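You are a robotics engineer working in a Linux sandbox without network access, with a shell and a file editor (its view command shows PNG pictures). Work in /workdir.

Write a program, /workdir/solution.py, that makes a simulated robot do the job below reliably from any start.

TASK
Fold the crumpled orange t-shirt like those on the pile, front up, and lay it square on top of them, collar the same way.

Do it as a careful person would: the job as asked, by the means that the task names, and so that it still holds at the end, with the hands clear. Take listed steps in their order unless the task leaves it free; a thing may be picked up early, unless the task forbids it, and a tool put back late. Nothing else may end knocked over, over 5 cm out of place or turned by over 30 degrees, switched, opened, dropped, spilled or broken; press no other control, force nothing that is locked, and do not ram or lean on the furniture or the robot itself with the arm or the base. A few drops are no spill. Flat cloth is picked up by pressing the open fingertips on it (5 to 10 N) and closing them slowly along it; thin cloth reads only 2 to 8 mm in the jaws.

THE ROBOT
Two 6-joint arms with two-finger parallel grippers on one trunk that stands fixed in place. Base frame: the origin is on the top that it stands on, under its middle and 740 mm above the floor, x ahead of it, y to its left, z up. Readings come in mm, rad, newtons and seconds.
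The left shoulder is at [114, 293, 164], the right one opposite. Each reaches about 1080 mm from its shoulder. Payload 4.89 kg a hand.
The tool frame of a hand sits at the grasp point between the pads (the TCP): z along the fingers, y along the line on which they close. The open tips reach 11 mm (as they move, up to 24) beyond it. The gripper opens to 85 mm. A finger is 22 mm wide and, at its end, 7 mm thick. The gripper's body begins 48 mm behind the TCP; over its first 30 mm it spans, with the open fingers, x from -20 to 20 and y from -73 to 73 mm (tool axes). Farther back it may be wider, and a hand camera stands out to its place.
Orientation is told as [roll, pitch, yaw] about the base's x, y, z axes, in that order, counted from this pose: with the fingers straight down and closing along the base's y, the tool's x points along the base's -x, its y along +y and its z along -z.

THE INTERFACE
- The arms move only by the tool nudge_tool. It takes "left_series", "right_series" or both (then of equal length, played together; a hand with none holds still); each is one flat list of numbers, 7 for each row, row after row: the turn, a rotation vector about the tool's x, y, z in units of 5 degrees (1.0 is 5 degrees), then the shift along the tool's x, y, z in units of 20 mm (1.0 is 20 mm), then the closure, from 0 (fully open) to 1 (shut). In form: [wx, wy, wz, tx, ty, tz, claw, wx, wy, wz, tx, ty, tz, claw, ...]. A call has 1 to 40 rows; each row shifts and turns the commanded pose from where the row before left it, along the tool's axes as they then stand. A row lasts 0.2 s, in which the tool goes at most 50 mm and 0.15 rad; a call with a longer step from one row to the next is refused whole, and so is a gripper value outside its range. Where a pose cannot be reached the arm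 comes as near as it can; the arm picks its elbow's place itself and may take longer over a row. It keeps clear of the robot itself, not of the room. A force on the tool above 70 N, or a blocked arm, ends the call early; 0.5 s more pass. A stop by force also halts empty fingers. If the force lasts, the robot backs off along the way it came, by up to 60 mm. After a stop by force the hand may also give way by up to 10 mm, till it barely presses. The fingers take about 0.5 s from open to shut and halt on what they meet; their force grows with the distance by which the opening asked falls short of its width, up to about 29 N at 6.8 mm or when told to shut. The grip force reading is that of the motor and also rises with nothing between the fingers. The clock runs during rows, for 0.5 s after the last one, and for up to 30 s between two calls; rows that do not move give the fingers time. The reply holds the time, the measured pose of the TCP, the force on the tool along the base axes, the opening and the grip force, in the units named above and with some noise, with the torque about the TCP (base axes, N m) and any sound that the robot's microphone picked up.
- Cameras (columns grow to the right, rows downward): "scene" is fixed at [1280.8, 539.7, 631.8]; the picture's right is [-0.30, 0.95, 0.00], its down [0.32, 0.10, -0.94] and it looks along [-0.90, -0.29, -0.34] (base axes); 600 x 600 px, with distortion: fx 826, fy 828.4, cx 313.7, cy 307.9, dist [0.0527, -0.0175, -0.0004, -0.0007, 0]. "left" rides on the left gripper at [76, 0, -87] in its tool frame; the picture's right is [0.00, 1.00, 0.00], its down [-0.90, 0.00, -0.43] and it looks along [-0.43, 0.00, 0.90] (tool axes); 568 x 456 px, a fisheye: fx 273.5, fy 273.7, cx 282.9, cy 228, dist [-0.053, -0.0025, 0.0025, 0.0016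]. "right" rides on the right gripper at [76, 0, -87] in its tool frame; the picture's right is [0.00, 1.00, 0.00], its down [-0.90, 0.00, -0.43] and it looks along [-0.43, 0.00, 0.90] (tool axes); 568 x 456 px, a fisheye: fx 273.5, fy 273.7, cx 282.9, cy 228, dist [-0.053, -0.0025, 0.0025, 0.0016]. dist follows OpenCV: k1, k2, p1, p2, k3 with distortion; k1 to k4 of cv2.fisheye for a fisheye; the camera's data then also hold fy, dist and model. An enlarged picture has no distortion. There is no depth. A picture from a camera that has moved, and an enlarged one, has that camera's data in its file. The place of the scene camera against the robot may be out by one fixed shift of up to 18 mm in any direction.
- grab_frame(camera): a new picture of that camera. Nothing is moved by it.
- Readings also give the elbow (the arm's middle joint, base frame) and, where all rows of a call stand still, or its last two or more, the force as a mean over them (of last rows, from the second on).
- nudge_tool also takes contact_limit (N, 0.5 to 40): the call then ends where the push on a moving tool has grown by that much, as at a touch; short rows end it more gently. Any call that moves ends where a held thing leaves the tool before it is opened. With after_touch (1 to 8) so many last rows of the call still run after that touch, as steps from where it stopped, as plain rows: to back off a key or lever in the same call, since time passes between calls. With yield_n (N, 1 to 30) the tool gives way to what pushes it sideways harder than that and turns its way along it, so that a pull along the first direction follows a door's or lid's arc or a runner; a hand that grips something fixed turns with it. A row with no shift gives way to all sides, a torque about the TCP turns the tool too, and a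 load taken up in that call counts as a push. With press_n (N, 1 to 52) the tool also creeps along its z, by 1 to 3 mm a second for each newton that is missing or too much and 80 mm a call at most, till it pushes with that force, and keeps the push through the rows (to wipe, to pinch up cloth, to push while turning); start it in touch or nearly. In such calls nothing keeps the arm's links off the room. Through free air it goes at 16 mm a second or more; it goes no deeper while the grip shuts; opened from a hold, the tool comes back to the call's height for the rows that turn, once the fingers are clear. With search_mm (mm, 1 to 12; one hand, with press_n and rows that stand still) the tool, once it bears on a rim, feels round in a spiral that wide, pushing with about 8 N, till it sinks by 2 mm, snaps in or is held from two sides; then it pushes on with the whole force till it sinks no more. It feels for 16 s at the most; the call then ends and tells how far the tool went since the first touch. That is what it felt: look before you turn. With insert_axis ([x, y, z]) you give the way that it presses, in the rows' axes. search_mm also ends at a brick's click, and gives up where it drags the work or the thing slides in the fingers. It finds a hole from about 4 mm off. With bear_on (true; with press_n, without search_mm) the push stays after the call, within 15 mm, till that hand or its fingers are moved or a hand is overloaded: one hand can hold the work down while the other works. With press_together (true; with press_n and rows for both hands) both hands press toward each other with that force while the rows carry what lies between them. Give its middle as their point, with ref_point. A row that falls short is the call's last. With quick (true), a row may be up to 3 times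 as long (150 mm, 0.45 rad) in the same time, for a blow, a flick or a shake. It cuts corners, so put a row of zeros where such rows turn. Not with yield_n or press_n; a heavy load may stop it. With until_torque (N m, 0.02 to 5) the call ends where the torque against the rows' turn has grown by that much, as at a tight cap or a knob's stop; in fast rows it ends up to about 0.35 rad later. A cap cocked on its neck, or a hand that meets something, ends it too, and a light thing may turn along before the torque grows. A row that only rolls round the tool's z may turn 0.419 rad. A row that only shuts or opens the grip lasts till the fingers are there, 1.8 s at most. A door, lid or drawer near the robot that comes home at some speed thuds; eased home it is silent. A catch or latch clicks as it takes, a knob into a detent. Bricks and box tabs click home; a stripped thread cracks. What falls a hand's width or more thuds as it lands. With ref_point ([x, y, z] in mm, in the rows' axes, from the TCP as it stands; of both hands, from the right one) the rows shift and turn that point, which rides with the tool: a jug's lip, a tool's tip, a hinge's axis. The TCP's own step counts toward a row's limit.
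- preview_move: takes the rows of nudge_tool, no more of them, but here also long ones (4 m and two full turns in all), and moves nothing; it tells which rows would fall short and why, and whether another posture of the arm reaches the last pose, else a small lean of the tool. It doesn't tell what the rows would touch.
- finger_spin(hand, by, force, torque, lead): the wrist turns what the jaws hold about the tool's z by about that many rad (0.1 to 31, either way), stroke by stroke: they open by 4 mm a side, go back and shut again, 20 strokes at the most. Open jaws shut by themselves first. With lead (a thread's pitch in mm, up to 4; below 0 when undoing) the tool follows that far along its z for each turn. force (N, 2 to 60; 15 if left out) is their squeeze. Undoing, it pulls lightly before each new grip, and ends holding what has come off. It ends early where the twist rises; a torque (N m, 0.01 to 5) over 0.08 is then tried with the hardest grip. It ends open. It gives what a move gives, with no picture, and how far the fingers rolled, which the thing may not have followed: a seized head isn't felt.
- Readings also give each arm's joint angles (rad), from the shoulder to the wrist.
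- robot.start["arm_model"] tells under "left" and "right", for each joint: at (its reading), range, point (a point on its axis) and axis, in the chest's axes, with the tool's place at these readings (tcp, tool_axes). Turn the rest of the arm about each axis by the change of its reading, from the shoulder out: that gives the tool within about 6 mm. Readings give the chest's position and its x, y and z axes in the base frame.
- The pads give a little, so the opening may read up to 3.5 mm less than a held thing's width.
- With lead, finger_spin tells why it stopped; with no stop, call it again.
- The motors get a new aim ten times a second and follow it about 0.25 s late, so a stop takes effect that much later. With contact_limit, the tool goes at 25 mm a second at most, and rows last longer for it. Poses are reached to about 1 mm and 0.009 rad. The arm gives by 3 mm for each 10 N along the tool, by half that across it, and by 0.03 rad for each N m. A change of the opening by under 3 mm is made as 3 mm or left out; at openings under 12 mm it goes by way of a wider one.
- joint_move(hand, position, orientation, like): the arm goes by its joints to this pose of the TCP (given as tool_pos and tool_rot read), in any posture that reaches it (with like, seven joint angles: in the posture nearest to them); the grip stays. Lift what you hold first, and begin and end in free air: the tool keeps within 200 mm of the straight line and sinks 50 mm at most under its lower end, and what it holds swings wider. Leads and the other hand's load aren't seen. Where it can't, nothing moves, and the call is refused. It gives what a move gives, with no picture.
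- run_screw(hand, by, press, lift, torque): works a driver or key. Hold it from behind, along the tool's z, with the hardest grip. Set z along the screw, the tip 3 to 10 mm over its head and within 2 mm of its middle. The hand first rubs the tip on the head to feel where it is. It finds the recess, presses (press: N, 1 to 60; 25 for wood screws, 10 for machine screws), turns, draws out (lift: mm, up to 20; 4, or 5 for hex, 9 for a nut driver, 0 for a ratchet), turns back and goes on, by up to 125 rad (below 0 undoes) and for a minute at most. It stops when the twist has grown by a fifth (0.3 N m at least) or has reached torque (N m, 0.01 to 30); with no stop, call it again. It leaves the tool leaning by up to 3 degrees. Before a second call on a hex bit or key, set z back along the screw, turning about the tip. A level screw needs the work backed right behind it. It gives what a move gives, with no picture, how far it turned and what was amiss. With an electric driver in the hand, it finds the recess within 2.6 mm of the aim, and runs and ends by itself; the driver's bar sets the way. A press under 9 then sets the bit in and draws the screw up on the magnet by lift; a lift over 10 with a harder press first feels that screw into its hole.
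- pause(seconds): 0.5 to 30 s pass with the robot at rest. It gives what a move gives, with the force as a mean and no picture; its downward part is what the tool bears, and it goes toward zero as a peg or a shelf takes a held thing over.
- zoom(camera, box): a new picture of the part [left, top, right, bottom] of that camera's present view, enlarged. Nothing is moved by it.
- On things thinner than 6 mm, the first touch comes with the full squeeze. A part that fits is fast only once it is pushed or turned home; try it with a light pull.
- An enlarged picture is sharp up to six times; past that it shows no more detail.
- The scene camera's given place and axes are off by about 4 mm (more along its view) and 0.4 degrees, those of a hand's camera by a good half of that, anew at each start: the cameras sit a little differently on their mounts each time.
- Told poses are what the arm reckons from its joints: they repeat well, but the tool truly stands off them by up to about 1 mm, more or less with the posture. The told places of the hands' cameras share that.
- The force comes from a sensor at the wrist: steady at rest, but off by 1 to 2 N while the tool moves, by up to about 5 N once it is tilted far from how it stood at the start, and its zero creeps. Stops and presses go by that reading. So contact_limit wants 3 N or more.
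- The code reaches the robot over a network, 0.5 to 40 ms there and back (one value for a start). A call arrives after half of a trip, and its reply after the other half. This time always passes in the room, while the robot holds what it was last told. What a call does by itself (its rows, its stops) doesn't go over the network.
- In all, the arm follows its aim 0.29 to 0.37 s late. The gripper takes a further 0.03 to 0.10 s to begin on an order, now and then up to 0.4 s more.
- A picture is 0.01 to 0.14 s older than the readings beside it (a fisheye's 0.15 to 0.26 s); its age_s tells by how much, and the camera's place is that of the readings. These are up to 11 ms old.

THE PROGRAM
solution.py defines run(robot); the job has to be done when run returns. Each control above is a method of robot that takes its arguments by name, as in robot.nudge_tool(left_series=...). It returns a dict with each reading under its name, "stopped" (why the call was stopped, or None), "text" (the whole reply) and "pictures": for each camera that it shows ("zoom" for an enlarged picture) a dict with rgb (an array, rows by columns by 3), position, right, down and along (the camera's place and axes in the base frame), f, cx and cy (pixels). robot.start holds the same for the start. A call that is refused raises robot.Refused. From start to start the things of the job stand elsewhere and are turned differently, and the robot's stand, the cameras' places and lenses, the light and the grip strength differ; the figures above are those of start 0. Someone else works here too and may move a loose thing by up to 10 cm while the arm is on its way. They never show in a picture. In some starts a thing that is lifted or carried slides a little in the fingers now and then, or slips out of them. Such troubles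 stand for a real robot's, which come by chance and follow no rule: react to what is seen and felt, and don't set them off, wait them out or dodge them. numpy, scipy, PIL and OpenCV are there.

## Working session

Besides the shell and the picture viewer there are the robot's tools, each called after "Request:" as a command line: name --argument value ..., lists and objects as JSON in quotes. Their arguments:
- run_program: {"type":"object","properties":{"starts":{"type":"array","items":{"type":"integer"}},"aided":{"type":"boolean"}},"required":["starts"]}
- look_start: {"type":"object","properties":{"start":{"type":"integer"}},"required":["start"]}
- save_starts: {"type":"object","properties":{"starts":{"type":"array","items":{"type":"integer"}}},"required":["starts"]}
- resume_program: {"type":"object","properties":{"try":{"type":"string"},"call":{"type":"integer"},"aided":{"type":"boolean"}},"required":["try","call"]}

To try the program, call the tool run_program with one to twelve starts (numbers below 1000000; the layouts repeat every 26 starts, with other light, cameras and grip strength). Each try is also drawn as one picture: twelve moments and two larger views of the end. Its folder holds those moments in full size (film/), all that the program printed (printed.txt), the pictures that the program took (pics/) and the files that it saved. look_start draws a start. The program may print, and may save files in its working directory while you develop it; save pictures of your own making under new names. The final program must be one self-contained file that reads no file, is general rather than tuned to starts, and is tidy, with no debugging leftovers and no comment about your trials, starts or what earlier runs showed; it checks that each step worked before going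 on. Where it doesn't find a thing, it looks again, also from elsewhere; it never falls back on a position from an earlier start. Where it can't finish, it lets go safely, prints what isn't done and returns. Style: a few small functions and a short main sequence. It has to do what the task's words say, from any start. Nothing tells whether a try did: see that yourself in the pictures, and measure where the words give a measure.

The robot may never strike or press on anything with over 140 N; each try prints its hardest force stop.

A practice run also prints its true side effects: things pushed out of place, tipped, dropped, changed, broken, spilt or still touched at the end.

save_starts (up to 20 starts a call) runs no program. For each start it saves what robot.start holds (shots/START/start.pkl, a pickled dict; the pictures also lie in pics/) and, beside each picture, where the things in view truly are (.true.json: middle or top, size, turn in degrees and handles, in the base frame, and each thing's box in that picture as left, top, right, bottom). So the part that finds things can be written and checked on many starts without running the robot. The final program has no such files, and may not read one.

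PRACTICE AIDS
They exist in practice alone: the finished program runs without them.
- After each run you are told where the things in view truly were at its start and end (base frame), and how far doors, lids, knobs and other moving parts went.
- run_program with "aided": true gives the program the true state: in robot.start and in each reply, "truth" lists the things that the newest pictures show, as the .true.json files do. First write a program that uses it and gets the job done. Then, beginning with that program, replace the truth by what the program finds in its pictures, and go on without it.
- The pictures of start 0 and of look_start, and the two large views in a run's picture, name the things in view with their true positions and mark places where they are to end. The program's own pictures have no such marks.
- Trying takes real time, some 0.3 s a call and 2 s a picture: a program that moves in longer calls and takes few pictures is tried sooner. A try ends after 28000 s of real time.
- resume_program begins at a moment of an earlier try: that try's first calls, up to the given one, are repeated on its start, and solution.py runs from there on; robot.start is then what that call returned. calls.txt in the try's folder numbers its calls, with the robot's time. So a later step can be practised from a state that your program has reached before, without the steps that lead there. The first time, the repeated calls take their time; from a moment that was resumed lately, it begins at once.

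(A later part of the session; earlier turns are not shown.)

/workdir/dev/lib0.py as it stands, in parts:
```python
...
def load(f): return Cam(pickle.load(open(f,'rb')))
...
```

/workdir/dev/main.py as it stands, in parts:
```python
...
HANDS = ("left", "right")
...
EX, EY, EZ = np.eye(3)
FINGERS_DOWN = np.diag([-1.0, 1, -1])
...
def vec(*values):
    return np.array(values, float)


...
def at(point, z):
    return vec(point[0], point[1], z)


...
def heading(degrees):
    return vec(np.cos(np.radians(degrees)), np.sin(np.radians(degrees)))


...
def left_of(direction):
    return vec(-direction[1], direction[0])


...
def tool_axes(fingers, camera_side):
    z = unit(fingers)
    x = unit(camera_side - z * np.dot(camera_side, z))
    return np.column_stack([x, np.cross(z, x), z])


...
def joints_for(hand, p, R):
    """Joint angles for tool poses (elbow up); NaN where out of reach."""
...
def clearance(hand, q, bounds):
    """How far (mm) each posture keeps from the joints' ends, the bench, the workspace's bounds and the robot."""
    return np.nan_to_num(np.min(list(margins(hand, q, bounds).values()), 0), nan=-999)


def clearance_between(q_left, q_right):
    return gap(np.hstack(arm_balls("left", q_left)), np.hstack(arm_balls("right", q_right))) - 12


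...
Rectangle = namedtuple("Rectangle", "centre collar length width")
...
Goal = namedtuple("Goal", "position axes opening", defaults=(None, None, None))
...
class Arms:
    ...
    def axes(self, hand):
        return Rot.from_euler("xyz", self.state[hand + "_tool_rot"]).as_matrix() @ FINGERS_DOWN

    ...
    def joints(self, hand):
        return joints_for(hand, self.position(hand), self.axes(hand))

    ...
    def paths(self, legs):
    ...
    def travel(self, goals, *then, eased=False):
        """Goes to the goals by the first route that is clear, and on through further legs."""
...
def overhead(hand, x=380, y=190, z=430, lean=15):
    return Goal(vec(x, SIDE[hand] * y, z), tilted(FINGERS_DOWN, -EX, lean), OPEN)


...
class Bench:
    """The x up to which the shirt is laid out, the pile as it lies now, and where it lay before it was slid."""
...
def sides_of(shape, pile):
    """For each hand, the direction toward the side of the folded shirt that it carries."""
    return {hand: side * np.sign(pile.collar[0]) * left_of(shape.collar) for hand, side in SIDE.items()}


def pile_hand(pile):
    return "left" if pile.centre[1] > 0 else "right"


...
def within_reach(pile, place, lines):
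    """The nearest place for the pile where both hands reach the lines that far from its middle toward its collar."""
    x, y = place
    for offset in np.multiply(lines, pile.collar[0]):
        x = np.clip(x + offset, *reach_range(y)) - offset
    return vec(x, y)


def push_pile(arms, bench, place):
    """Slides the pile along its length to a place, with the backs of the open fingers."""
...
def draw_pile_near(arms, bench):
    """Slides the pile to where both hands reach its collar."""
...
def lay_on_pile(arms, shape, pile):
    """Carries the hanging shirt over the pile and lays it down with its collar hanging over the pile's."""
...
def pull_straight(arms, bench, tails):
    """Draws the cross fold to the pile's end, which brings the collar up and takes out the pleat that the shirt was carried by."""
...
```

```bash
cd /workdir; cat src/f_fold.py src/g_stack.py
```

```text
# ---------------------------------------------------------------- folding

SHIRT_LENGTH, STRIPE_LENGTH, NECK_WIDTH = 670, 300, 150
INNER_CREASE = 120
# The side folds roll open a little later on; the taper keeps the hem's half hidden under the front.
ROLL_OUT, TAPER = 10, 14


def line_end(shirt, through, direction):
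    return end_of(shirt.points, through, direction, 3) - 21 * direction


def side_line(shirt, collar_hand):
    """The ends of a line just inside the side that lies flat."""
    hem = shirt.points[np.argmax(shirt.points @ [1, -SIDE[collar_hand]])]
    body = shirt.points[shirt.points[:, 0] < hem[0] + 40]
    corners = {collar_hand: body[np.argmax(body @ [1, SIDE[collar_hand] / 2])], OTHER[collar_hand]: hem}
    ends = {hand: line_end(shirt, corners[hand] - vec(30, 0), vec(0, side)) for hand, side in SIDE.items()}
    require(shirt.area > 120000 and norm(ends["left"] - ends["right"]) > 480, "the shirt does not lie open")
    return ends


def fold_line(shirt, collar_hand, width):
    """The ends of the outer lengthwise fold, which lies square to the stripes; None unless the front is up and flat."""
    if len(shirt.stripes) < 600:
        return None
    stripes = shirt.stripes[shirt.stripes[:, 0] > shirt.stripes[:, 0].max() - 150]
    along = square_to(stripes, vec(0, 1))
    out, down = -left_of(along), -SIDE[collar_hand] * along
    through = out * (np.percentile(stripes @ out, 99) + 3 - (STRIPE_LENGTH - width) / 2) + along * (stripes @ along).mean()
    hem = end_of(shirt.points, through + 10 * out, down, 3) - end_of(shirt.points, through - 60 * out, down, 3)
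    down = -SIDE[collar_hand] * unit(along + left_of(unit(hem)))
    shoulder = shirt.points[abs((shirt.points - through) @ out + (width - NECK_WIDTH) / 2) < 25]
    neck_tip = shoulder[np.argsort(shoulder @ down)[:8]].mean(0)
    ends = {collar_hand: line_end(shirt, neck_tip + out * (width - NECK_WIDTH) / 2, -down),
            OTHER[collar_hand]: line_end(shirt, through - out * TAPER / 2, down)}
    return ends if norm(ends["left"] - ends["right"]) > 565 else None


@insistent
def take_side(arms, collar_hand, width):
    """Pinches both ends of the first fold, or else of the free side, and tells whether it was the fold."""
    shirt = find_shirt(arms, 5)
    fold = fold_line(shirt, collar_hand, width)
    ends = fold or side_line(shirt, collar_hand)
    pinch(arms, ends, {hand: pinch_options(unit(ends[hand] - ends[OTHER[hand]])) for hand in HANDS})
    return fold is not None


def turn_front_up(arms, collar_hand, edge, width):
    """Turns the shirt over from side to side until it is held by its first fold, front up."""
    span = lift_side(arms, 490)
    for _ in range(4):
        lay_open(arms, edge, span)
        at_fold = take_side(arms, collar_hand, width)
        span = lift_side(arms, arms.span() + 15)
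        if at_fold:
            return
    raise Setback("the shirt's front does not show")


def fold_sides(arms, collar_hand, edge, width):
    """Lays the hanging shirt down in a zigzag, with both sides under it."""
    span, inner, hem_hand = arms.span() - 3, np.clip(edge - width, K["inner"], INNER_CREASE), OTHER[collar_hand]

    def leg(x, z, lean, toe, step=35):
        return Leg(held_out(arms, inner + x, width - TAPER + z, span, lean, toe, TAPER * SIDE[collar_hand]), step)

    down = held_out(arms, inner + width, 32, span, 40)
    down[hem_hand] = down[hem_hand]._replace(position=down[hem_hand].position - TAPER * EX)
    arms.move(leg(270, 270, 0, 0, 48), leg(120, 120, 35, -10), leg(0, 0, 60, -15), leg(100, -80, 45, -10), Leg(down, 35))
    release(arms, HANDS)


def checked_shape(patch, length, width):
    shape = folded_shape(patch)
    require(abs(shape.length - length) < 0.08 * length and abs(shape.width - width) < 27
            and patch.area > 0.82 * shape.length * shape.width, "a fold did not come out square")
    return shape


@insistent
def take_cross_fold(arms, collar_hand, edge, pile):
    """Pinches both ends of the cross fold, and tells the direction toward the collar."""
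    strip = find_shirt(arms, 15)
    shape = checked_shape(strip, SHIRT_LENGTH, pile.width - ROLL_OUT - TAPER / 2)
    along = shape.collar * np.sign(shape.collar[1])
    up, out = SIDE[collar_hand] * along, -left_of(along)
    middle = shape.centre + up * (shape.length / 2 - pile.length)
    # A slight slant of the fold keeps the hem's half from peeping out at the outer side.
    out = unit(out + up * (0.023 - 0.37 * square_to(strip.stripes, up) @ out))
    ends = {hand: end_of(strip.points, middle, way) - 30 * way for hand, way in ((collar_hand, out), (OTHER[collar_hand], -out))}
    ends[collar_hand][0] = min(ends[collar_hand][0], edge - 12)
    pinch(arms, ends, dict.fromkeys(HANDS, pinch_options(-out)))
    return up


def fold_half(arms, up):
    """Rolls the cross fold up over the collar and back, which lays the hem's half under the front."""
    start = {hand: arms.pose(hand) for hand in HANDS}

    def leg(ahead, z, lean, step):
        return Leg(arms.fitted({hand: Goal(at(pose.position[:2] + (ahead - 105) * up, z), tilted(pose.axes, up, lean))
                                for hand, pose in start.items()}), step)

    arms.move(leg(45, 130, 0, 38), leg(260, 177, -5, 45), leg(400, K["roll"], 10, 45), leg(180, K["roll"] - 55, 25, 85), leg(70, 140, 20, 55),
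              leg(10, 36, 0, 40), leg(-5, 34, 0, 25))
    release(arms, HANDS)


# ---------------------------------------------------------------- stacking

PILE_HEIGHT = 39
STRIPES_MIDDLE, STRIPES_DEPTH = 256, 87
REACH = 1088
K = dict(flap=80, brink=28, bite=13, flop=18, lift=22, roll=316, inner=100)
PLEAT = 84
PULL_SPAN = 232


def sides_of(shape, pile):
    """For each hand, the direction toward the side of the folded shirt that it carries."""
    return {hand: side * np.sign(pile.collar[0]) * left_of(shape.collar) for hand, side in SIDE.items()}


def pile_hand(pile):
    return "left" if pile.centre[1] > 0 else "right"


def stretched_options(pile, tilts, toes, facing=1):
    """The tool's axes for the arm that reaches across to the pile."""
    ways = [heading(SIDE[pile_hand(pile)] * (90 + toe)) for toe in toes]
    return [tilted(tool_axes(-EZ, at(facing * way, 0)), way, tilt) for way in ways for tilt in tilts]


def reach_range(y):
    """The least and the most x at which both hands can work on a pile that lies at a y."""
    return np.interp(abs(y), [674, 724], [228, 208]), SHOULDER[0] + np.sqrt(max(0, REACH ** 2 - (abs(y) - PULL_SPAN / 2 - SHOULDER[1]) ** 2))


def within_reach(pile, place, lines):
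    """The nearest place for the pile where both hands reach the lines that far from its middle toward its collar."""
    x, y = place
    for offset in np.multiply(lines, pile.collar[0]):
        x = np.clip(x + offset, *reach_range(y)) - offset
    return vec(x, y)


def push_pile(arms, bench, place):
    """Slides the pile along its length to a place, with the backs of the open fingers."""
    pile, hand, across = bench.pile, pile_hand(bench.pile), left_of(bench.pile.collar)
    ahead, aside = [pile.collar, across] @ (place - pile.centre)
    if abs(ahead) < 22:
        return
    way = np.sign(ahead) * pile.collar
    course = way + np.clip(aside / abs(ahead), -0.14, 0.14) * across
    touch = pile.centre - (pile.length / 2 + 12) * course
    touch[1] = SIDE[hand] * max(abs(touch[1]), 677 if touch[0] < 150 else 0)
    start, end = touch - 45 * way, touch + abs(ahead) * course
    axes = arms.choose({hand: [*map(column, np.linspace(start, end, 5))]}, {hand: pinch_options(-way) + pinch_options(way)})[hand]

    def tips(point, height):
        return {hand: tips_at(point, axes, OPEN, height)}

    arms.travel(tips(start, 160), Leg(tips(start, 60)), Leg(tips(start, 4), 26), Leg(tips(end, 4), 18),
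                Leg(tips(end - 15 * way, 12)), Leg(tips(end - 15 * way, 150)))
    bench.pile = pile._replace(centre=pile.centre + abs(ahead) * course)


def draw_pile_near(arms, bench):
    """Slides the pile to where both hands reach its collar."""
    pile = bench.pile = locate_pile(arms, bench.pile)
    bench.home = pile.centre if bench.home is None else bench.home
    lines = K["flop"] - pile.length / 2, pile.length / 2 - K["brink"]
    place = within_reach(pile, vec(pile.centre[0], np.clip(pile.centre[1], -712, 712)), lines)
    place[0] = min(place[0], bench.edge - 42)
    push_pile(arms, bench, place)
    bench.pile = locate_pile(arms, bench.pile)
    require(abs(bench.pile.centre[0] - place[0]) < 25, "the pile did not slide")


@insistent
def take_packet(arms, pile):
    """Pinches all layers at both sides of the chest; tells the folded shirt's rectangle and how far each side goes on below the stripes."""
    packet = find_shirt(arms, 10)
    shape = checked_shape(packet, pile.length, pile.width)
    middle = shape.centre + (shape.length / 2 - K["flap"] - PLEAT / 2) * shape.collar
    sides, points, tails = sides_of(shape, pile), {}, {}
    for hand, side in sides.items():
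        points[hand] = end_of(packet.points, middle, side) - (38 - 5 * side[0]) * side
        line = shape.centre + 110 * side
        stripes = packet.stripes[abs((packet.stripes - line) @ side) < 20].mean(0)
        tails[hand] = (stripes - end_of(packet.points, line, -shape.collar)) @ shape.collar - STRIPES_DEPTH / 2
    pinch(arms, points, dict.fromkeys(HANDS, pinch_options(min(sides.values(), key=lambda side: side[0]))), PLEAT, 5)
    return shape, tails


def carried(arms, pile, facing, span, middle, z, collar, pitch=0):
    """Goals that hold the folded shirt level. The fingers lean toward its collar, and toe in where an arm has to stretch."""
    sides, near = sides_of(pile._replace(collar=collar), pile), pile_hand(pile)
    tips = {hand: at(middle + side * span / 2, z) for hand, side in sides.items()}
    upright, *leaning = pinch_options(facing * sides[near])
    options = dict.fromkeys(HANDS, [tilted(upright, collar, pitch + more) for more in (0, 15, -15, 30)] + [upright, *leaning])
    options[OTHER[near]] = options[near] + stretched_options(pile, [65 + 5 * facing], range(-10, 61, 2), facing)
    axes = arms.choose(tips, options, 14, tip_reach(SHUT))
    return {hand: Goal(tips[hand] - tip_reach(SHUT) * axes[hand][:, 2], axes[hand]) for hand in HANDS}


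def let_go_over_pile(arms, pile):
    """Lets go, and brings the arm that reached across back to its own side."""
    film(arms, pile)
    release(arms, HANDS, 60, 20, 40)
    hand = OTHER[pile_hand(pile)]
    arms.travel({hand: overhead(hand, x=450, y=0)})


def lay_on_pile(arms, shape, pile):
    """Carries the hanging shirt over the pile and lays it down with its collar hanging over the pile's."""
    tips = [(arms.position(hand) + tip_reach(SHUT) * arms.axes(hand)[:, 2])[:2] for hand in HANDS]
    grip, span, drop = np.mean(tips, 0), norm(tips[0] - tips[1]) - 3, shape.length - K["flap"] - PLEAT
    last = pile.centre + (pile.length / 2 - K["brink"]) * pile.collar
    last[0] = max(last[0], reach_range(last[1])[0] - 20)
    last += 5 * left_of(shape.collar)[0] * left_of(pile.collar) + 6 * sides_of(pile, pile)[pile_hand(pile)]
    hold = partial(carried, arms, pile, -np.sign(sides_of(shape, pile)[pile_hand(pile)][0]), span)

    def over_pile(short, z, step):
        return flight(hold(last - short * pile.collar, PILE_HEIGHT + z, pile.collar, 40 - short / 4), step)

    arms.move(Leg(hold(grip - 35 * shape.collar, 115, shape.collar), 35), Leg(hold(grip - 110 * shape.collar, drop + 70, shape.collar), 45),
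              Leg(hold(vec(370, 0.15 * last[1]), drop + 100, unit(shape.collar + pile.collar)), 50),
              Leg(hold(vec(440, 0.45 * last[1]), drop + 100, pile.collar), 60),
              flight(hold(vec(420, 0.8 * last[1]), drop + 100, pile.collar), 60), over_pile(160, drop + 35, 35), rest(0.6))
    require(all(map(arms.holds, HANDS)), "the shirt slipped out of a hand")
    arms.move(over_pile(110, drop - 35, 35), over_pile(55, 115, 35), over_pile(20, 100, 30), over_pile(0, 88, 25), over_pile(0, 42, 25))
    let_go_over_pile(arms, pile)


def pile_under(top, pile):
    """The pile's rectangle, told from the end of it that still shows."""
    back, across = -pile.collar, left_of(pile.collar)
    inside = end_of(top.points, pile.centre, back, 60) - 35 * back
    middle = (end_of(top.points, inside, across) + end_of(top.points, inside, -across)) / 2
    left, right = (end_of(top.points, middle + offset * across, back) for offset in (100, -100))
    collar = left_of(unit(right - left))
    found = pile._replace(centre=(left + right) / 2 + pile.length / 2 * collar, collar=collar)
    require(norm(found.centre - pile.centre) < 35 and collar @ pile.collar > 0.98, "the pile's end does not show")
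    return found


def upper_stripes(stripes, pile):
    """Leaves out the stripes of the shirt below."""
    require(len(stripes) > 30, "the shirt's stripes do not show on the pile")
    return stripes[stripes @ pile.collar > (stripes @ pile.collar).max() - STRIPES_DEPTH - 30]


@insistent
def pull_straight(arms, bench, tails):
    """Draws the cross fold to the pile's end, which brings the collar up and takes out the pleat that the shirt was carried by."""
    top = look_at_pile(arms, bench.pile, PILE_HEIGHT + 6)
    pile = bench.pile = pile_under(top, bench.pile)
    near, sides, back = pile_hand(pile), sides_of(pile, pile), -pile.collar
    stripes = upper_stripes(top.stripes, pile)
    middle = pile.centre + np.percentile((stripes - pile.centre) @ sides[near], [2, 98]).mean() * sides[near]
    starts = {hand: end_of(stripes, middle + PULL_SPAN / 2 * side, back) + (tails[hand] - K["bite"]) * back for hand, side in sides.items()}
    ends = {hand: pile.centre + PULL_SPAN / 2 * side + (pile.length / 2 - K["flop"]) * back for hand, side in sides.items()}
    options = {near: pinch_options(-sides[near]), OTHER[near]: stretched_options(pile, (50, 60, 70), sorted(range(-9, 61, 3), key=abs))}
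    pinch(arms, starts, options, 50, PILE_HEIGHT + vec(*[4 if hand == near else 1 for hand in starts]))
    options[near] += [tilted(axes, -EX, lean) for axes in options[near] for lean in (20, 40, 55)]

    def leg(part, height, step):
        points = {hand: at(starts[hand] + part * (ends[hand] - starts[hand]), PILE_HEIGHT + height) for hand in HANDS}
        alike = {hand: sorted(options[hand], key=lambda axes: -np.sum(axes * arms.axes(hand))) for hand in HANDS}
        axes = arms.choose(points, alike, 10, tip_reach(SHUT))
        return Leg({hand: tips_at(points[hand], axes[hand], SHUT, points[hand][2]) for hand in HANDS}, step)

    arms.move(leg(0.15, K["lift"], 20), leg(0.5, K["lift"], 20), leg(0.88, K["lift"], 20), leg(1, 10, 12))
    let_go_over_pile(arms, pile)


def lies_square(arms, pile):
    """Tells whether the shirt's outline and stripes lie where the pile's do."""
    top = look_at_pile(arms, pile, PILE_HEIGHT + 14)
    frame = np.column_stack([pile.collar, left_of(pile.collar)])
    overhang = (abs((top.outline - pile.centre) @ frame) - vec(pile.length, pile.width) / 2).max(0)
    corners = vec(pile.length / 2 - STRIPES_MIDDLE, 0) + np.outer([-0.5, 0.5], [STRIPES_DEPTH, pile.width])
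    misfit = np.percentile((upper_stripes(top.stripes, pile) - pile.centre) @ frame, [0.5, 99.5], axis=0) - corners
    K["square"] = overhang, misfit
    return max(overhang.max(), abs(misfit).max()) < 27


def film(arms, pile):
    pass


def stack(arms, bench):
    draw_pile_near(arms, bench)
    shape, tails = take_packet(arms, bench.pile)
    lay_on_pile(arms, shape, bench.pile)
    push_pile(arms, bench, within_reach(bench.pile, bench.home, (50, K["flop"] - bench.pile.length / 2)))
    for _ in range(2):
        pull_straight(arms, bench, tails)
        if lies_square(arms, bench.pile):
            return
    raise Setback("the shirt does not lie square on the pile")


# ---------------------------------------------------------------- the job

ATTEMPTS, LAST_START = 8, 400


def fold_and_stack(arms, bench):
    hand, width = spread_diagonal(arms, keep_one_hold(arms) or pick_up(arms, bench), bench.edge), bench.pile.width - ROLL_OUT
    lay_yoke(arms, hand, bench.edge)
    take_shoulder(arms, hand)
    turn_front_up(arms, hand, bench.edge, width)
    fold_sides(arms, hand, bench.edge, width + 3)
    fold_half(arms, take_cross_fold(arms, hand, bench.edge, bench.pile))
    stack(arms, bench)


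def persevere(arms, bench):
    """Begins the folding anew after each setback, and tells whether it came to its end."""
    for _ in range(ATTEMPTS):
        try:
            fold_and_stack(arms, bench)
            return True
        except Setback as trouble:
            print("Setback:", trouble)
            if arms.state["time"] > LAST_START:
                break
    return False


def clear_up(arms, bench):
    """Puts down what is still held, and slides the pile back to where it lay."""
    hand = keep_one_hold(arms)
    if hand:
        arms.travel({hand: overhead(hand, x=330, y=0, z=600)._replace(opening=SHUT)})
        arms.travel({hand: overhead(hand, x=200, y=100, z=120, lean=0)._replace(opening=SHUT)})
        release(arms, [hand])
    if bench.home is not None:
        push_pile(arms, bench, bench.home)


def run(robot):
    arms, done = Arms(robot), False
    try:
        bench = survey(arms)
        done = persevere(arms, bench)
        clear_up(arms, bench)
        finish(arms, bench)
    except Setback as trouble:
        print("The bench is not cleared up:", trouble)
        with suppress(Setback):
            arms.move(Leg(dict.fromkeys(HANDS, Goal(opening=OPEN)), rows=3))
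    print("The shirt lies folded on the pile." if done else "Not done: the shirt does not lie neatly folded on the pile.")
```

```bash
cd /workdir; cat dev/exp.py dev/hooks.py dev/fake.py dev/build.sh; cat /tmp/t7.py
```

```text
STAGES = 'survey pick_up spread_diagonal lay_yoke take_shoulder lay_open take_side fold_sides take_cross_fold fold_half take_packet lay_on_pile inspect draw_pile_near push_pile pull_straight lies_square clear_up pat finish'.split()
TRACED = 'lowest_corner stretch side_line fold_line folded_shape bench_edge find_neck pile_under'.split()
FILM = ()
def _zoom(arms, cam, v, pts):
    P = v.project(np.array(pts, float)); lo, hi = P.min(0), P.max(0); c, r = (lo + hi) / 2, (hi - lo).max() / 2
    size = np.array(v.rgb.shape[1::-1]) - 1; r = min(r, size.min() / 2); c = np.clip(c, r, size - r)
    try: arms.robot.zoom(camera=cam, box=[int(x) for x in [*(c - r), *(c + r)]])
    except Exception as e: _log('zoom', e)
class _Scene:
    def __init__(s, d): s.d = d; s.rgb = d['rgb']
    def project(s, P):
        d = s.d; l = (P - np.array(d['position'])) @ np.array([d['right'], d['down'], d['along']]).T
        return l[:, :2] / l[:, 2:] * d['f'] + [d['cx'], d['cy']]
def film(arms, pile):
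    m = (arms.position('left') + arms.position('right')) / 2; m[2] = max(60, m[2] - 110)
    _zoom(arms, 'scene', _Scene(arms.robot.start['pictures']['scene']), m + 230 * np.vstack([np.eye(3), -np.eye(3)]))
_checked = checked_shape
def checked_shape(patch, length, width):
    shape = folded_shape(patch); _log('  fill', patch.area / shape.length / shape.width)
    with suppress(Setback): _checked(patch, length, width)
    require(abs(shape.length - length) < 0.15 * length and abs(shape.width - width) < 70, 'a fold did not come out square')
    return shape
def inspect(arms, pile, scene=True):
    hand = pile_hand(pile)
    arms.travel({hand: overhead(hand, x=max(pile.centre[0] + 190, 380), y=abs(pile.centre[1]), z=400, lean=25)}, rest(0.4))
    _zoom(arms, hand, arms.look(hand), lifted(pile.centre + 1.15 * (corners_of(pile) - pile.centre), 50))
    box = lifted(pile.centre + 1.1 * (corners_of(pile) - pile.centre), 50)
    if scene:
        _zoom(arms, OTHER[hand], arms.look(OTHER[hand]), box)
def watch(arms, pile):
    other = OTHER[pile_hand(pile)]; s = -SIDE[other]
    for p, rise, spin in [((520, 330, 250), 35, 0), ((450, 200, 300), 35, 0), ((400, 150, 300), 35, 0), ((400, 0, 300), 35, 0)]:
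        p = vec(*p) * [1, s, 1]; d = unit(pile.centre - 40 * pile.collar - p[:2])
        axes = tilted(tool_axes(-EZ, at(d, 0)), d, 75)
        if arms.can(flight({other: Goal(p, axes, OPEN)})): arms.move(flight({other: Goal(p, axes, OPEN)})); break
    else: _log('no watch pose')
_stack, _square = stack, lies_square
def film(arms, pile): pass
def stack(arms, bench):
    global LAST_START
    LAST_START = 0; _stack(arms, bench)
def lies_square(arms, pile):
    r = _square(arms, pile); _log('  square', *K['square'][0].round(), K['square'][1].ravel()); return r
def pat(arms, pile, ahead, sides):
    hand = pile_hand(pile); pts = [pile.centre + ahead * pile.collar + s * left_of(pile.collar) for s in sides]
    axes = arms.choose({hand: [column(p, 60) for p in pts]}, {hand: pinch_options(vec(-1, 0)) + pinch_options(vec(1, 0))})[hand]
    T = lambda p, h: {hand: tips_at(p, axes, 40, PILE_HEIGHT + h)}
    arms.travel(T(pts[0], 90), *[l for p in pts for l in (Leg(T(p, 60)), Leg(T(p, 9), 26), rest(0.2), Leg(T(p, 60), 60))])
    look_at_pile(arms, pile, 45)
def finish(arms, bench):
    pile = bench.pile
    if bench.home is None: return
    watch(arms, pile); inspect(arms, pile); look_at_pile(arms, pile, 45)
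    look_down(arms, [pile_hand(pile)], x=max(pile.centre[0] + 70, 250), y=abs(pile.centre[1]), z=400, lean=10)
    if K['pat']: pat(arms, pile, 115, (95, -95)); pat(arms, pile, -148, (-105, 0, 105)); _spy.stage = 'pat'; _zoom(arms, OTHER[pile_hand(pile)], arms.look(OTHER[pile_hand(pile)]), lifted(pile.centre + 1.1 * (corners_of(pile) - pile.centre), 50))
def experiment(robot, k):
    global LAST_START
    LAST_START = 70; K['pat'] = k % 26 in (7, 10, 20, 17, 18, 22)
    _run(robot)


# ================================================================ development hooks
import os, re, time, pickle, traceback, functools
np.set_printoptions(suppress=True, precision=1, linewidth=200)
def _log(*a):
    with open('log.txt', 'a') as f: print(*a, file=f)
class _Spy:
    def __init__(s, robot):
        s.r = robot; s.start = robot.start; s.Refused = robot.Refused; s.n = 0; s.calls = 0; s.t0 = time.time(); s.stage = ''
        if 'left_tool_pos' not in s.start: s.start = s.pause(seconds=0.5)
        s.st = s.start
    def truth(s, d):
        return next((t for t in d.get('truth', []) if t['name'] == 'orange t-shirt'), None)
    def note(s, tag, st, hands=HANDS):
        s.st = st; s.calls += 1
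        extra = [l[:170] for l in st['text'].split('\n') if not l.startswith(('time', 'left_', 'right_', 'chest', 'left joints allow', 'right joints allow', 'stop', 'hardest'))]
        _log(f"  #{s.calls} {tag} t={st['time']} r={time.time()-s.t0:.0f}", *[f"{h[0].upper()}{np.round(st[h+'_tool_pos']).astype(int)} F{np.array(st[h+'_contact_force'])} w{st[h+'_width']}" for h in hands], (st['stopped'] or '')[:90], *extra)
        return st
    def nudge_tool(s, **a):
        hands = [h for h in HANDS if h + '_series' in a]
        st = s.note(f"mv{len(a[hands[0]+'_series'])//7}", s.r.nudge_tool(**a), hands)
        if s.stage in FILM and len(a[hands[0]+'_series']) > 56: s.grab_frame('scene')
        return st
    def pause(s, **a): return s.note('pause', s.r.pause(**a))
    def joint_move(s, **a): return s.note('jm', s.r.joint_move(**a))
    def keep(s, r, key, name):
        s.calls += 1
        d = dict(r['pictures'][key]); t = d['truth'] = s.truth(r); d['things'] = r.get('truth')
        d['tcp'] = {h: (np.array(s.st[h + '_tool_pos']), np.array(s.st[h + '_tool_rot'])) for h in HANDS}
        pickle.dump(d, open(f'p{s.n:02d}_{name}_{s.stage}.pkl', 'wb'))
        _log(f'  #{s.calls} p{s.n:02d} {name}', *([np.array(t['own_corners'] + [t['neck']]).astype(int).tolist(), t['top_z']] if t and name != 'right' else [])); s.n += 1
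        return r
    def grab_frame(s, camera): return s.keep(s.r.grab_frame(camera=camera), camera, camera)
    def zoom(s, **a): return s.keep(s.r.zoom(**a), 'zoom', 'zoom')
def _trace(name, stage):
    f = globals().get(name)
    if f is None: return
    @functools.wraps(f)
    def g(*a, **k):
        if stage: _log('==', name); _spy.stage = name
        r = f(*a, **k)
        if r is not None: _log(' ', name, '->', re.sub(r'\s+', ' ', re.sub(r'np\.float\d+|array', '', re.sub(r'(\.\d)\d+', r'\1', str(r))))[:200])
        return r
    globals()[name] = g
_is_clear = Arms.is_clear
def _why(self, paths, least):
    ok = _is_clear(self, paths, least)
    if ok and least < 0:
        Q = {h: joints_for(h, [p.position for p in paths[h]], [p.axes for p in paths[h]]) if h in paths else self.joints(h) for h in HANDS}; g = clearance_between(*Q.values())
        if g.min() < 10: _log('  tight', round(g.min()), f'{g.argmin() + 1}/{len(g)}')
    if not ok:
        Q = {h: self.joints(h) for h in HANDS}; self.why = []
        for h, path in paths.items():
            Q[h] = joints_for(h, [p.position for p in path], [p.axes for p in path])
            m = {k: np.nan_to_num(v, nan=-999) for k, v in margins(h, Q[h], self.bounds).items()}; k = min(m, key=lambda k: m[k].min()); i = m[k].argmin()
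            self.why.append((h, k, round(m[k][i]), f'{i}/{len(path)}', path[i].position, Q[h][i]))
        self.why.append(('between', clearance_between(*Q.values()).min())); _spy.why = self.why
    return ok
Arms.is_clear = _why
_require = require
def require(condition, trouble):
    if not condition: _log('  !!', trouble, *(getattr(_spy, 'why', []) if 'no room' in trouble else []))
    _require(condition, trouble)
FILM = ()
_run = run
def run(robot):
    global _spy
    _spy = _Spy(robot)
    for n in STAGES: _trace(n, True)
    for n in TRACED: _trace(n, False)
    try: experiment(_spy, int(re.findall(r'start(\d+)', os.getcwd())[0]))
    except Exception: _log(traceback.format_exc()[-700:])
    _log('END', _spy.st['time'])
"""kinematic stand-in with crude pictures, for checking that the program's moves pass the guards"""
import sys,os,pickle,json,importlib; sys.path.insert(0,'/workdir/dev'); sys.path.insert(0,'/workdir')
import numpy as np, cv2
from scipy.spatial.transform import Rotation as Rot
from lib0 import Cam,unit,vec,R0
HANDS=('left','right'); norm=np.linalg.norm
def edge_of(k):
    k%=26; return 685 if k in(11,23) else 315 if k==4 else 365 if k==19 else 410 if k in(0,6,8,12,14,15,18,22,25) else 465
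HALF=np.array([(0,19),(30,17),(55,10),(77,0),(90,15),(211,58),(370,170),(285,290),(237,280),(237,672)],float); SH=np.vstack([HALF,HALF[:0:-1]*[-1,1]])
def rect(u,a,b): return np.array([(-u,a),(u,a),(u,b),(-u,b)],float)
def stripes(u): return [rect(u,217,249),rect(u,271,304)]
class Fake:
    Refused=ValueError
    def __init__(s,k,S):
        j=k if os.path.exists(f'/workdir/shots/{k}') else k%26
        s.start=pickle.load(open(f'/workdir/shots/{j}/start.pkl','rb')); s.heap=json.load(open(f'/workdir/shots/{j}/pics/000_scene.true.json'))['things'][0]
        s.st=dict(s.start); s.st['text']=''; s.S=S; s.E=edge_of(k); s.Y=724 if k%26 in(0,6,8,12,14,15,18,22,25,1) else 674; s.Y=-675 if s.E>600 else s.Y; s.px=133 if s.E>600 else s.E-201; s.laid=False; s.rays={}; s.last=None; s.stage=None; s.lays=0; s.opened=0; s.collar='right'; s.rng=np.random.default_rng(k); s.off=s.rng.uniform([50,-35,675],[110,35,752])
    def pose(s,h): return np.array(s.st[h+'_tool_pos']),Rot.from_euler('xyz',s.st[h+'_tool_rot']).as_matrix()@R0
    def sync(s):
        if s.stage!=s.S._spy.stage: s.stage=s.S._spy.stage; s.opened=0; s.lays+=s.stage=='lay_open'; s.laid|=s.stage=='lay_on_pile'
    def nudge_tool(s,**a):
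        s.sync(); st=s.st=dict(s.st); hs=[h for h in HANDS if h+'_series' in a]; rows={h:np.reshape(a[h+'_series'],(-1,7)) for h in hs}; n=len(rows[hs[0]]); assert n<=40
        lim=(150,.45) if a.get('quick') else (50,.15)
        for i in range(n):
            if 'contact_limit' in a and len(hs)==2 and norm(s.pose('left')[0]-s.pose('right')[0])>{'spread_diagonal':785}.get(s.stage,630): break
            for h in hs:
                p,R=s.pose(h); r=rows[h][i]
                assert norm(r[3:6])*20<=lim[0] and norm(np.radians(r[:3]*5))<=lim[1] and 0<=r[6]<=1,r
                p=p+R@r[3:6]*20; R=R@Rot.from_rotvec(np.radians(r[:3]*5)).as_matrix()
                if s.stage=='push_pile' and p[2]<40: s.px=max(s.px,p[0]+189) if p[0]<s.px else min(s.px,p[0]-189)
                if s.stage=='pull_straight' and p[2]<80: s.laid=False
                if st[h+'_width']==4 and r[6]<.9: s.opened+=1
                st[h+'_tool_pos']=p; st[h+'_tool_rot']=Rot.from_matrix(R@R0).as_euler('xyz'); st[h+'_width']=round(max(4,85*(1-r[6])),1)
        st['time']=round(st['time']+n*.2+.6,1)
        return st
    def zoom(s,**a): return {'pictures':{'zoom':s.start['pictures']['scene']}}
    def pause(s,seconds): s.st['time']+=seconds; return s.st
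    def shapes(s):
        E=min(s.E,480); out=[]
        def put(poly,st,o,d,z): d=unit(d); A=np.array([[-d[1],d[0]],d]); out.append((poly@A+o,[x@A+o for x in st],z))
        d=vec(1 if s.E<600 else -1,.02); o=vec(s.px,s.Y)-177*d
        put(rect(140,0,355),stripes(141),o,d,33)
        if s.laid: put(rect(140,0,275),[x-[0,80] for x in stripes(141)],o-85*d,d,50)
        g=s.stage
        inner=s.S.INNER_CREASE+8; sh=105
        if g in('survey','pick_up') and max(s.pose(h)[0][2] for h in HANDS)<800: out.append((np.array(s.heap['corners'])[:,:2],[],5))
        t=1 if s.collar=='left' else -1
        if g=='take_shoulder': put(SH,stripes(145),vec(235,40*t),vec(.91,-.42*t),5)
        if g=='take_side': put(np.maximum(SH,[-20,-99])*[t,1],[np.maximum(x,[30,-99])*[t,1] for x in stripes(150)]*(s.lays>(t>0)),vec(min(E,465)-257,340*t),vec(0,-t),5)
        if g=='take_cross_fold': put(rect(141,0,665),stripes(142),vec(inner+141,t*350),vec(0.01,-t),15)
        elif g=='take_packet': put(np.clip(SH,[-141,0],[141,346]),stripes(142),vec(inner+141,t*(330-sh)),vec(0.01,-t),20)
        return out
    def grab_frame(s,camera):
        s.sync(); d=dict(s.start['pictures'][camera])
        if camera=='scene': return {'pictures':{camera:d}}
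        p,R=s.pose(camera); d.update(position=p+R@vec(76,0,-87),right=R[:,1],down=R@unit([-.9,0,-.43]),along=R@unit([-.43,0,.9]))
        c=Cam(d)
        if camera not in s.rays: s.rays[camera]=c.ray(np.dstack(np.indices(d['rgb'].shape[:2])[::-1]))@c.A.T
        v=s.rays[camera]@c.A; im=np.zeros(v.shape,np.uint8)+150
        def on(z): return (c.p+v*((z-c.p[2])/np.minimum(v[...,2:],-1e-3)))[...,:2]
        if s.E<600: im[on(0)[...,0]<s.E]=180
        for poly,st,z in s.shapes():
            T=np.zeros((2400,2400),np.uint8); cv2.fillPoly(T,[(poly+1200).astype(np.int32)],1)
            for x in st: cv2.fillPoly(T,[(x+1200).astype(np.int32)],2)
            m=cv2.remap(T,np.clip(on(z)+1200,-5,3000).astype(np.float32),None,cv2.INTER_NEAREST); im[m==1]=(220,115,68); im[m==2]=210
        for h in HANDS:
            q=s.pose(h)[0]
            if q[2]>800:
                for t in np.arange(0,400,6.):
                    s.collar=h; z=s.pose(h)[1][:,2]*[1,1,0]; P=q-z*s.off[0]*(1-t/500)+np.cross(z,[0,0,1])*s.off[1]+vec(0,0,t-s.off[2]); cv2.circle(im,tuple(c.project(P).astype(int).tolist()),int((4+min(t*.5,60))*273/norm(P-c.p)),(150,75,45),-1)
        d['rgb']=im; return {'pictures':{camera:d}}
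if __name__=='__main__':
    import solution
    for k in sys.argv[1:]:
        importlib.reload(solution)
        d=f'/tmp/f_start{k}'; os.system(f'rm -rf {d}; mkdir -p {d}'); os.chdir(d); r=Fake(int(k),solution); solution.run(r)
        L=open('log.txt').read().split('\n'); print(k,r.E,r.stage,L[-2],*[l for l in L if '!!' in l or ('Error' in l)][:3])
#!/bin/bash
cd /workdir; cat src/[a-z]_*.py > dev/main.py; cat dev/main.py dev/hooks.py dev/exp.py > solution.py
import sys; sys.path.insert(0,'/workdir/dev'); sys.path.insert(0,'/workdir')
import pickle, numpy as np, time
from main import *
import main
np.set_printoptions(suppress=True,precision=2,linewidth=200)
class R: start=pickle.load(open('/workdir/shots/0/start.pkl','rb'))
class A(Arms):
    def play(s,paths,o):
        Q={h:joints_for(h,[p.position for p in paths[h]],[p.axes for p in paths[h]]) if h in paths else s.joints(h) for h in HANDS}
        g=clearance_between(*Q.values()); c=min(clearance(h,Q[h],s.bounds).min() for h in paths)
        if g.min()<10 or c<6: s.log.append(f"{s.stage}{s.n}:{g.min():.0f}@{g.argmin()+1}/{len(g)},{c:.0f}")
        s.n+=1
        for h,P in paths.items(): s.put(h,P[-1])
    def put(s,h,g): s.state[h+'_tool_pos'],s.state[h+'_tool_rot']=g.position,Rot.from_matrix(g.axes@FINGERS_DOWN).as_euler('xyz'); s.opening[h]=g.opening; s.state[h+'_width']=max(g.opening,6)
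def trial(edge,y,rng):
    a=A(R); a.bounds=[-255,900] if y>0 else [-550,660]; a.state=dict(a.state); a.log=[]
    def st(n): a.stage=n; a.n=0
    for h in HANDS: a.put(h,overhead(h))
    pile=Rectangle(vec(edge-197 if y>0 else 138,y+rng.uniform(-5,4)),heading((182 if y>0 else 0)+rng.uniform(-2,2)),rng.uniform(349,362),279); b=Bench(edge,pile,pile.centre)
    def loc(arms,p):
        arms.travel({pile_hand(p):overhead(pile_hand(p),x=max(p.centre[0]+140,340),y=abs(p.centre[1]),z=440)}); return p._replace(centre=vec(p.centre[0]+rng.uniform(-6,4),b.home[1]+rng.uniform(-8,2)))
    main.locate_pile=loc
    try:
        st('draw'); draw_pile_near(a,b); a.log.append(f'x{b.pile.centre[0]:.0f}')
        shape=Rectangle(vec(rng.uniform(258,280),-60),heading(-90+rng.uniform(-3,6)),rng.uniform(338,368),rng.uniform(286,305)); S=sides_of(shape,pile)
        for h in HANDS: a.put(h,Goal(at(shape.centre+50*shape.collar+(shape.width/2-38)*S[h],34),tool_axes(-EZ,at(S[pile_hand(pile)],0)),0))
        st('lay'); lay_on_pile(a,shape,b.pile)
        st('back'); push_pile(a, b, within_reach(b.pile, b.home, (50, K["flop"] - b.pile.length / 2)))
        p=loc(a,b.pile); a.log.append(f'x{p.centre[0]:.0f}')
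        class T: pass
        u,v=np.meshgrid(np.arange(-140,140,2),np.arange(0,80,2)); T.stripes=p.centre+np.outer(u+rng.uniform(-10,12),left_of(p.collar))+np.outer(v+52+rng.uniform(-8,8)+u*rng.uniform(-.08,.02),p.collar)
        main.look_at_pile=lambda *x:T; main.pile_under=lambda *x:p
        t=shape.length-295; st('pull'); pull_straight(a,b,dict(left=t+4,right=t-4)); st('home'); push_pile(a,b,b.home)
    except Setback as e: a.log.append(f'!! {a.stage}{a.n} {e}')
    print(edge,y,*a.log)
if __name__=='__main__':
  rng=np.random.default_rng(0)
  for edge,y,n in ((465,674,5),(410,724,6),(465,724,2),(430,-677,2),(365,674,1),(315,674,1)):
    for _ in range(n): trial(edge,y,rng)
```

```bash
cd /workdir; grep -n -B3 -A2 '!!' /tmp/f_start23/log.txt /tmp/f_start11/log.txt | cut -c1-220; cat dev/brief.sh; cat dev/judge.py
```

```text
/tmp/f_start23/log.txt-114-  take_packet -> (Rectangle(centre=([268.3, 51.9]), collar=([-0., 1.]), length=345.8, width=288.5), {'left': (40.5), 'right': (39.4)})
/tmp/f_start23/log.txt-115-== lay_on_pile
/tmp/f_start23/log.txt-116-  #75 mv29 t=149.4 r=5 L[ 369 -562  268] F[0. 0. 0.] w4 R[ 367 -789  280] F[0. 0. 0.] w4  
/tmp/f_start23/log.txt:117:  !! a place is out of reach
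/tmp/f_start23/log.txt-118-== clear_up
/tmp/f_start23/log.txt-119-  #76 mv7 t=151.4 r=5 L[ 364 -510  338] F[0. 0. 0.] w40.0  
--
/tmp/f_start23/log.txt-124-== push_pile
/tmp/f_start23/log.txt-125-  #81 mv38 t=170.8 r=5 R[ 336 -675  162] F[0. 0. 0.] w85.0  
/tmp/f_start23/log.txt-126-== finish
/tmp/f_start23/log.txt:127:  !! a place is out of reach
/tmp/f_start23/log.txt-128-  #82 mv9 t=173.2 r=5 L[ 400 -150  300] F[0. 0. 0.] w85.0  
/tmp/f_start23/log.txt-129-== inspect
--
/tmp/f_start11/log.txt-100-  take_packet -> (Rectangle(centre=([268.3, -52.2]), collar=([-0., -1.]), length=345.9, width=288.6), {'left': (37.9), 'right': (40.9)})
/tmp/f_start11/log.txt-101-== lay_on_pile
/tmp/f_start11/log.txt-102-  #66 mv32 t=129.4 r=4 L[ 369 -550  264] F[0. 0. 0.] w4 R[ 367 -779  280] F[0. 0. 0.] w4  
/tmp/f_start11/log.txt:103:  !! a place is out of reach
/tmp/f_start11/log.txt-104-== clear_up
/tmp/f_start11/log.txt-105-  #67 mv7 t=131.4 r=4 L[ 363 -494  325] F[0. 0. 0.] w40.0  
--
/tmp/f_start11/log.txt-110-== push_pile
/tmp/f_start11/log.txt-111-  #72 mv38 t=150.8 r=4 R[ 336 -675  162] F[0. 0. 0.] w85.0  
/tmp/f_start11/log.txt-112-== finish
/tmp/f_start11/log.txt:113:  !! a place is out of reach
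/tmp/f_start11/log.txt-114-  #73 mv9 t=153.2 r=4 L[ 400 -150  300] F[0. 0. 0.] w85.0  
/tmp/f_start11/log.txt-115-== inspect
#!/bin/bash
for d in /workdir/runs/$1_*; do echo -n "${d##*start}: "; grep -E "^==|!!|stretch ->|END|fold_line|side_line|find_neck|folded_shape|^lay" $d/log.txt | tail -n +4 | sed -E 's/folded_shape -> Rectangle.*length=/[/; s/ width=//; s/(side_line|fold_line) -> .*/\1/; s/np.int64//; s/stretch ->//; s/find_neck ->//; s/ +/ /g; s/== (.{9}).*/\1/; s/== //' | cut -c1-70 | tr '\n' ';' | cut -c1-${2:-800}; echo; done
"""judge.py runglob : the last top views of a try, carved against each other, in the true pile's frame"""
import sys,glob,pickle,os; sys.path.insert(0,'/workdir/dev')
from main import *
np.set_printoptions(suppress=True,precision=0,linewidth=200)
def judge(name,views,pile,top=None):
    c=heading(pile[2]+90); o=vec(*pile[:2])-8*c; F=np.array([-c,-left_of(c)])
    u,v=np.meshgrid(np.arange(-230,231.),np.arange(-200,201.),indexing='ij'); P=lifted(o+np.dstack([u,v])@F,52)
    M=[ndi.binary_fill_holes(morph(w.sample(w.orange,P)>.5,cv2.MORPH_CLOSE,40)) for w in views]; m=blobs(np.all(M,0),99)[0]
    w=views[0]; im=np.dstack([w.sample(w.rgb[...,k],P) for k in (2,1,0)]).astype(np.uint8).copy()
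    cv2.rectangle(im,(60,55),(340,405),(255,0,0)); cv2.rectangle(im,(35,30),(365,430),(0,160,0))
    U,V=u[m],v[m]; rows=[(v[i][m[i]].min(),v[i][m[i]].max()) for i in range(110,380,10) if m[i].any()]; med=np.median(rows,0)
    t=f'{name} {np.ptp(U):.0f}x{np.ptp(V):.0f} top {-175-U.min():+.0f} end {U.max()-175:+.0f} sides {-140-V.min():+.0f} {V.max()-140:+.0f}'
    print(t,'median sides',med*[-1,1]-140,'fill %.2f'%(m.sum()/np.ptp(U)/np.ptp(V)),'top_z',top); cv2.putText(im,t,(3,14),0,.42,(0,255,255),1); return im
def sheet(ims,cols=4):
    cols=min(cols,len(ims))
    while len(ims)%cols: ims.append(ims[0]*0)
    cv2.imwrite('/workdir/view/b.png',np.vstack([np.hstack(ims[i:i+cols]) for i in range(0,len(ims),cols)]))
if __name__=='__main__':
    ims=[]
    for r in sum([sorted(glob.glob(f'/workdir/runs/{x}')) for x in sys.argv[1].split(',')],[]):
        D=[pickle.load(open(f,'rb')) for f in sorted(glob.glob(r+'/p*_inspect.pkl'))]
        piles=[t for d in D for t in d.get('things') or [] if 'folded' in t['name'] and t['centre'][2]>20]
        if not piles or 'check_stack' not in open(r+'/log.txt').read(): continue
        ims.append(judge(r.split('start')[-1],[View(d) for d in D[::-1][:2]],[*piles[-1]['centre'][:2],piles[-1]['yaw']],D[-1]['truth']['top_z']))
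    sheet(ims)
```

```bash
cd /workdir; cat > dev/mc.py <<'EOF'
import sys; sys.path.insert(0,'/workdir/dev'); sys.path.insert(0,'/workdir')
import pickle, numpy as np, time
from main import *
import main
np.set_printoptions(suppress=True,precision=2,linewidth=200)
class R: start=pickle.load(open('/workdir/shots/0/start.pkl','rb'))
class A(Arms):
    def play(s,paths,o):
        Q={h:joints_for(h,[p.position for p in paths[h]],[p.axes for p in paths[h]]) if h in paths else s.joints(h) for h in HANDS}
        g=clearance_between(*Q.values()); c=min(clearance(h,Q[h],s.bounds).min() for h in paths)
        if g.min()<10 or c<6: s.log.append(f"{s.stage}{s.n}:{g.min():.0f}@{g.argmin()+1}/{len(g)},{c:.0f}")
        s.n+=1
        for h,P in paths.items(): s.put(h,P[-1])
    def put(s,h,g): s.state[h+'_tool_pos'],s.state[h+'_tool_rot']=g.position,Rot.from_matrix(g.axes@FINGERS_DOWN).as_euler('xyz'); s.opening[h]=g.opening; s.state[h+'_width']=max(g.opening,6)
def trial(edge,y,par,rng):
    a=A(R); a.bounds=[-255,900] if y>0 else [-550,660]; a.state=dict(a.state); a.log=[]
    def st(n): a.stage=n; a.n=0
    for h in HANDS: a.put(h,overhead(h))
    pile=Rectangle(vec(edge-197 if y>0 else 138,y+rng.uniform(-5,4)),heading((182 if y>0 else 0)+rng.uniform(-2,2)),rng.uniform(349,362),279); b=Bench(edge,pile,pile.centre)
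    def loc(arms,p):
        arms.travel({pile_hand(p):overhead(pile_hand(p),x=max(p.centre[0]+140,340),y=abs(p.centre[1]),z=440)}); return p._replace(centre=vec(p.centre[0]+rng.uniform(-6,4),b.home[1]+rng.uniform(-8,2)))
    main.locate_pile=loc
    try:
        st('draw'); draw_pile_near(a,b); a.log.append(f'x{b.pile.centre[0]:.0f}')
        shape=Rectangle(vec(rng.uniform(250,280),60*par),heading(90*par+rng.uniform(-5,5)),rng.uniform(338,368),rng.uniform(276,300)); S=sides_of(shape,pile)
        for h in HANDS: a.put(h,Goal(at(shape.centre+50*shape.collar+(shape.width/2-38)*S[h],34),tool_axes(-EZ,at(min(S.values(),key=lambda s:s[0]),0)),0))
        st('lay'); lay_on_pile(a,shape,b.pile)
        st('back'); push_pile(a, b, within_reach(b.pile, b.home, (50, 18 - b.pile.length / 2)))
        p=loc(a,b.pile); a.log.append(f'x{p.centre[0]:.0f}')
        class T: pass
        u,v=np.meshgrid(np.arange(-140,140,2),np.arange(0,80,2)); T.stripes=p.centre+np.outer(u+rng.uniform(-10,12),left_of(p.collar))+np.outer(v+52+rng.uniform(-8,8)+u*rng.uniform(-.08,.02),p.collar)
        main.look_at_pile=lambda *x:T; main.pile_under=lambda *x:p
        t=shape.length-295; st('pull'); pull_straight(a,b,dict(left=t+4,right=t-4)); st('home'); push_pile(a,b,b.home)
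    except Setback as e: a.log.append(f'!! {a.stage}{a.n} {e}')
    print(edge,y,par,*a.log)
if __name__=='__main__':
  rng=np.random.default_rng(0)
  for edge,y,n in ((465,674,3),(410,724,3),(465,724,2),(430,-677,2),(365,674,1),(315,674,1)):
    for par in (-1,1):
      for _ in range(n): trial(edge,y,par,rng)
EOF
python dev/mc.py; diff <(sed -n '/^def stretched_options/,/^def reach_range/p;/^def carried/,/^def let_go/p' old/src024/g_stack.py) <(sed -n '/^def stretched_options/,/^def reach_range/p;/^def carried/,/^def let_go/p' src/g_stack.py)
```

```text
465 674 -1 x378 lay1:6@5/12,17 x272
465 674 -1 x372 x281
465 674 -1 x381 lay1:8@4/12,17 x275
465 674 1 x374 lay1:8@5/11,39 x272
465 674 1 x371 lay1:7@5/11,39 x276
465 674 1 x379 lay1:6@5/11,39 x281
410 724 -1 x361 x263
410 724 -1 x359 lay1:7@9/11,14 x250 pull0:6@11/14,21
410 724 -1 x363 x257
410 724 1 x362 !! lay0 an arm has no room for a move
410 724 1 x358 !! lay0 a place is out of reach
410 724 1 x369 !! lay0 an arm has no room for a move
465 724 -1 x359 x244 pull0:1@11/14,20 pull1:8@1/6,17
465 724 -1 x366 x268
465 724 1 x357 !! lay0 an arm has no room for a move
465 724 1 x360 !! lay0 an arm has no room for a move
430 -677 -1 x368 lay1:27@1/10,5 lay2:156@9/9,6 lay3:185@1/10,6 x370 pull2:7@11/13,71 pull3:5@4/9,45
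430 -677 -1 draw1:283@33/33,3 x379 !! lay1 a place is out of reach
430 -677 1 x378 !! lay1 a place is out of reach
430 -677 1 x368 x367 pull2:9@8/10,25 pull3:7@5/9,26
365 674 -1 x321 x273
365 674 1 x322 x279
315 674 -1 draw1:300@32/32,5 x276 x274
315 674 1 draw1:300@32/32,5 x269 x269
1c1
< def stretched_options(pile, tilts, toes):
---
> def stretched_options(pile, tilts, toes, facing=1):
4c4
<     return [tilted(tool_axes(-EZ, at(way, 0)), way, tilt) for way in ways for tilt in tilts]
---
>     return [tilted(tool_axes(-EZ, at(facing * way, 0)), way, tilt) for way in ways for tilt in tilts]
8c8
< def carried(arms, pile, middle, z, collar, span, pitch=0):
---
> def carried(arms, pile, facing, span, middle, z, collar, pitch=0):
12,14c12,14
<     upright = tool_axes(-EZ, at(sides[near], 0))
<     options = dict.fromkeys(HANDS, [tilted(upright, collar, pitch + more) for more in (0, 15, -15, 30)] + pinch_options(sides[near]))
<     options[OTHER[near]] = options[near] + stretched_options(pile, [70], range(-10, 61, 2))
---
>     upright, *leaning = pinch_options(facing * sides[near])
>     options = dict.fromkeys(HANDS, [tilted(upright, collar, pitch + more) for more in (0, 15, -15, 30)] + [upright, *leaning])
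>     options[OTHER[near]] = options[near] + stretched_options(pile, [65 + 5 * facing], range(-10, 61, 2), facing)
```

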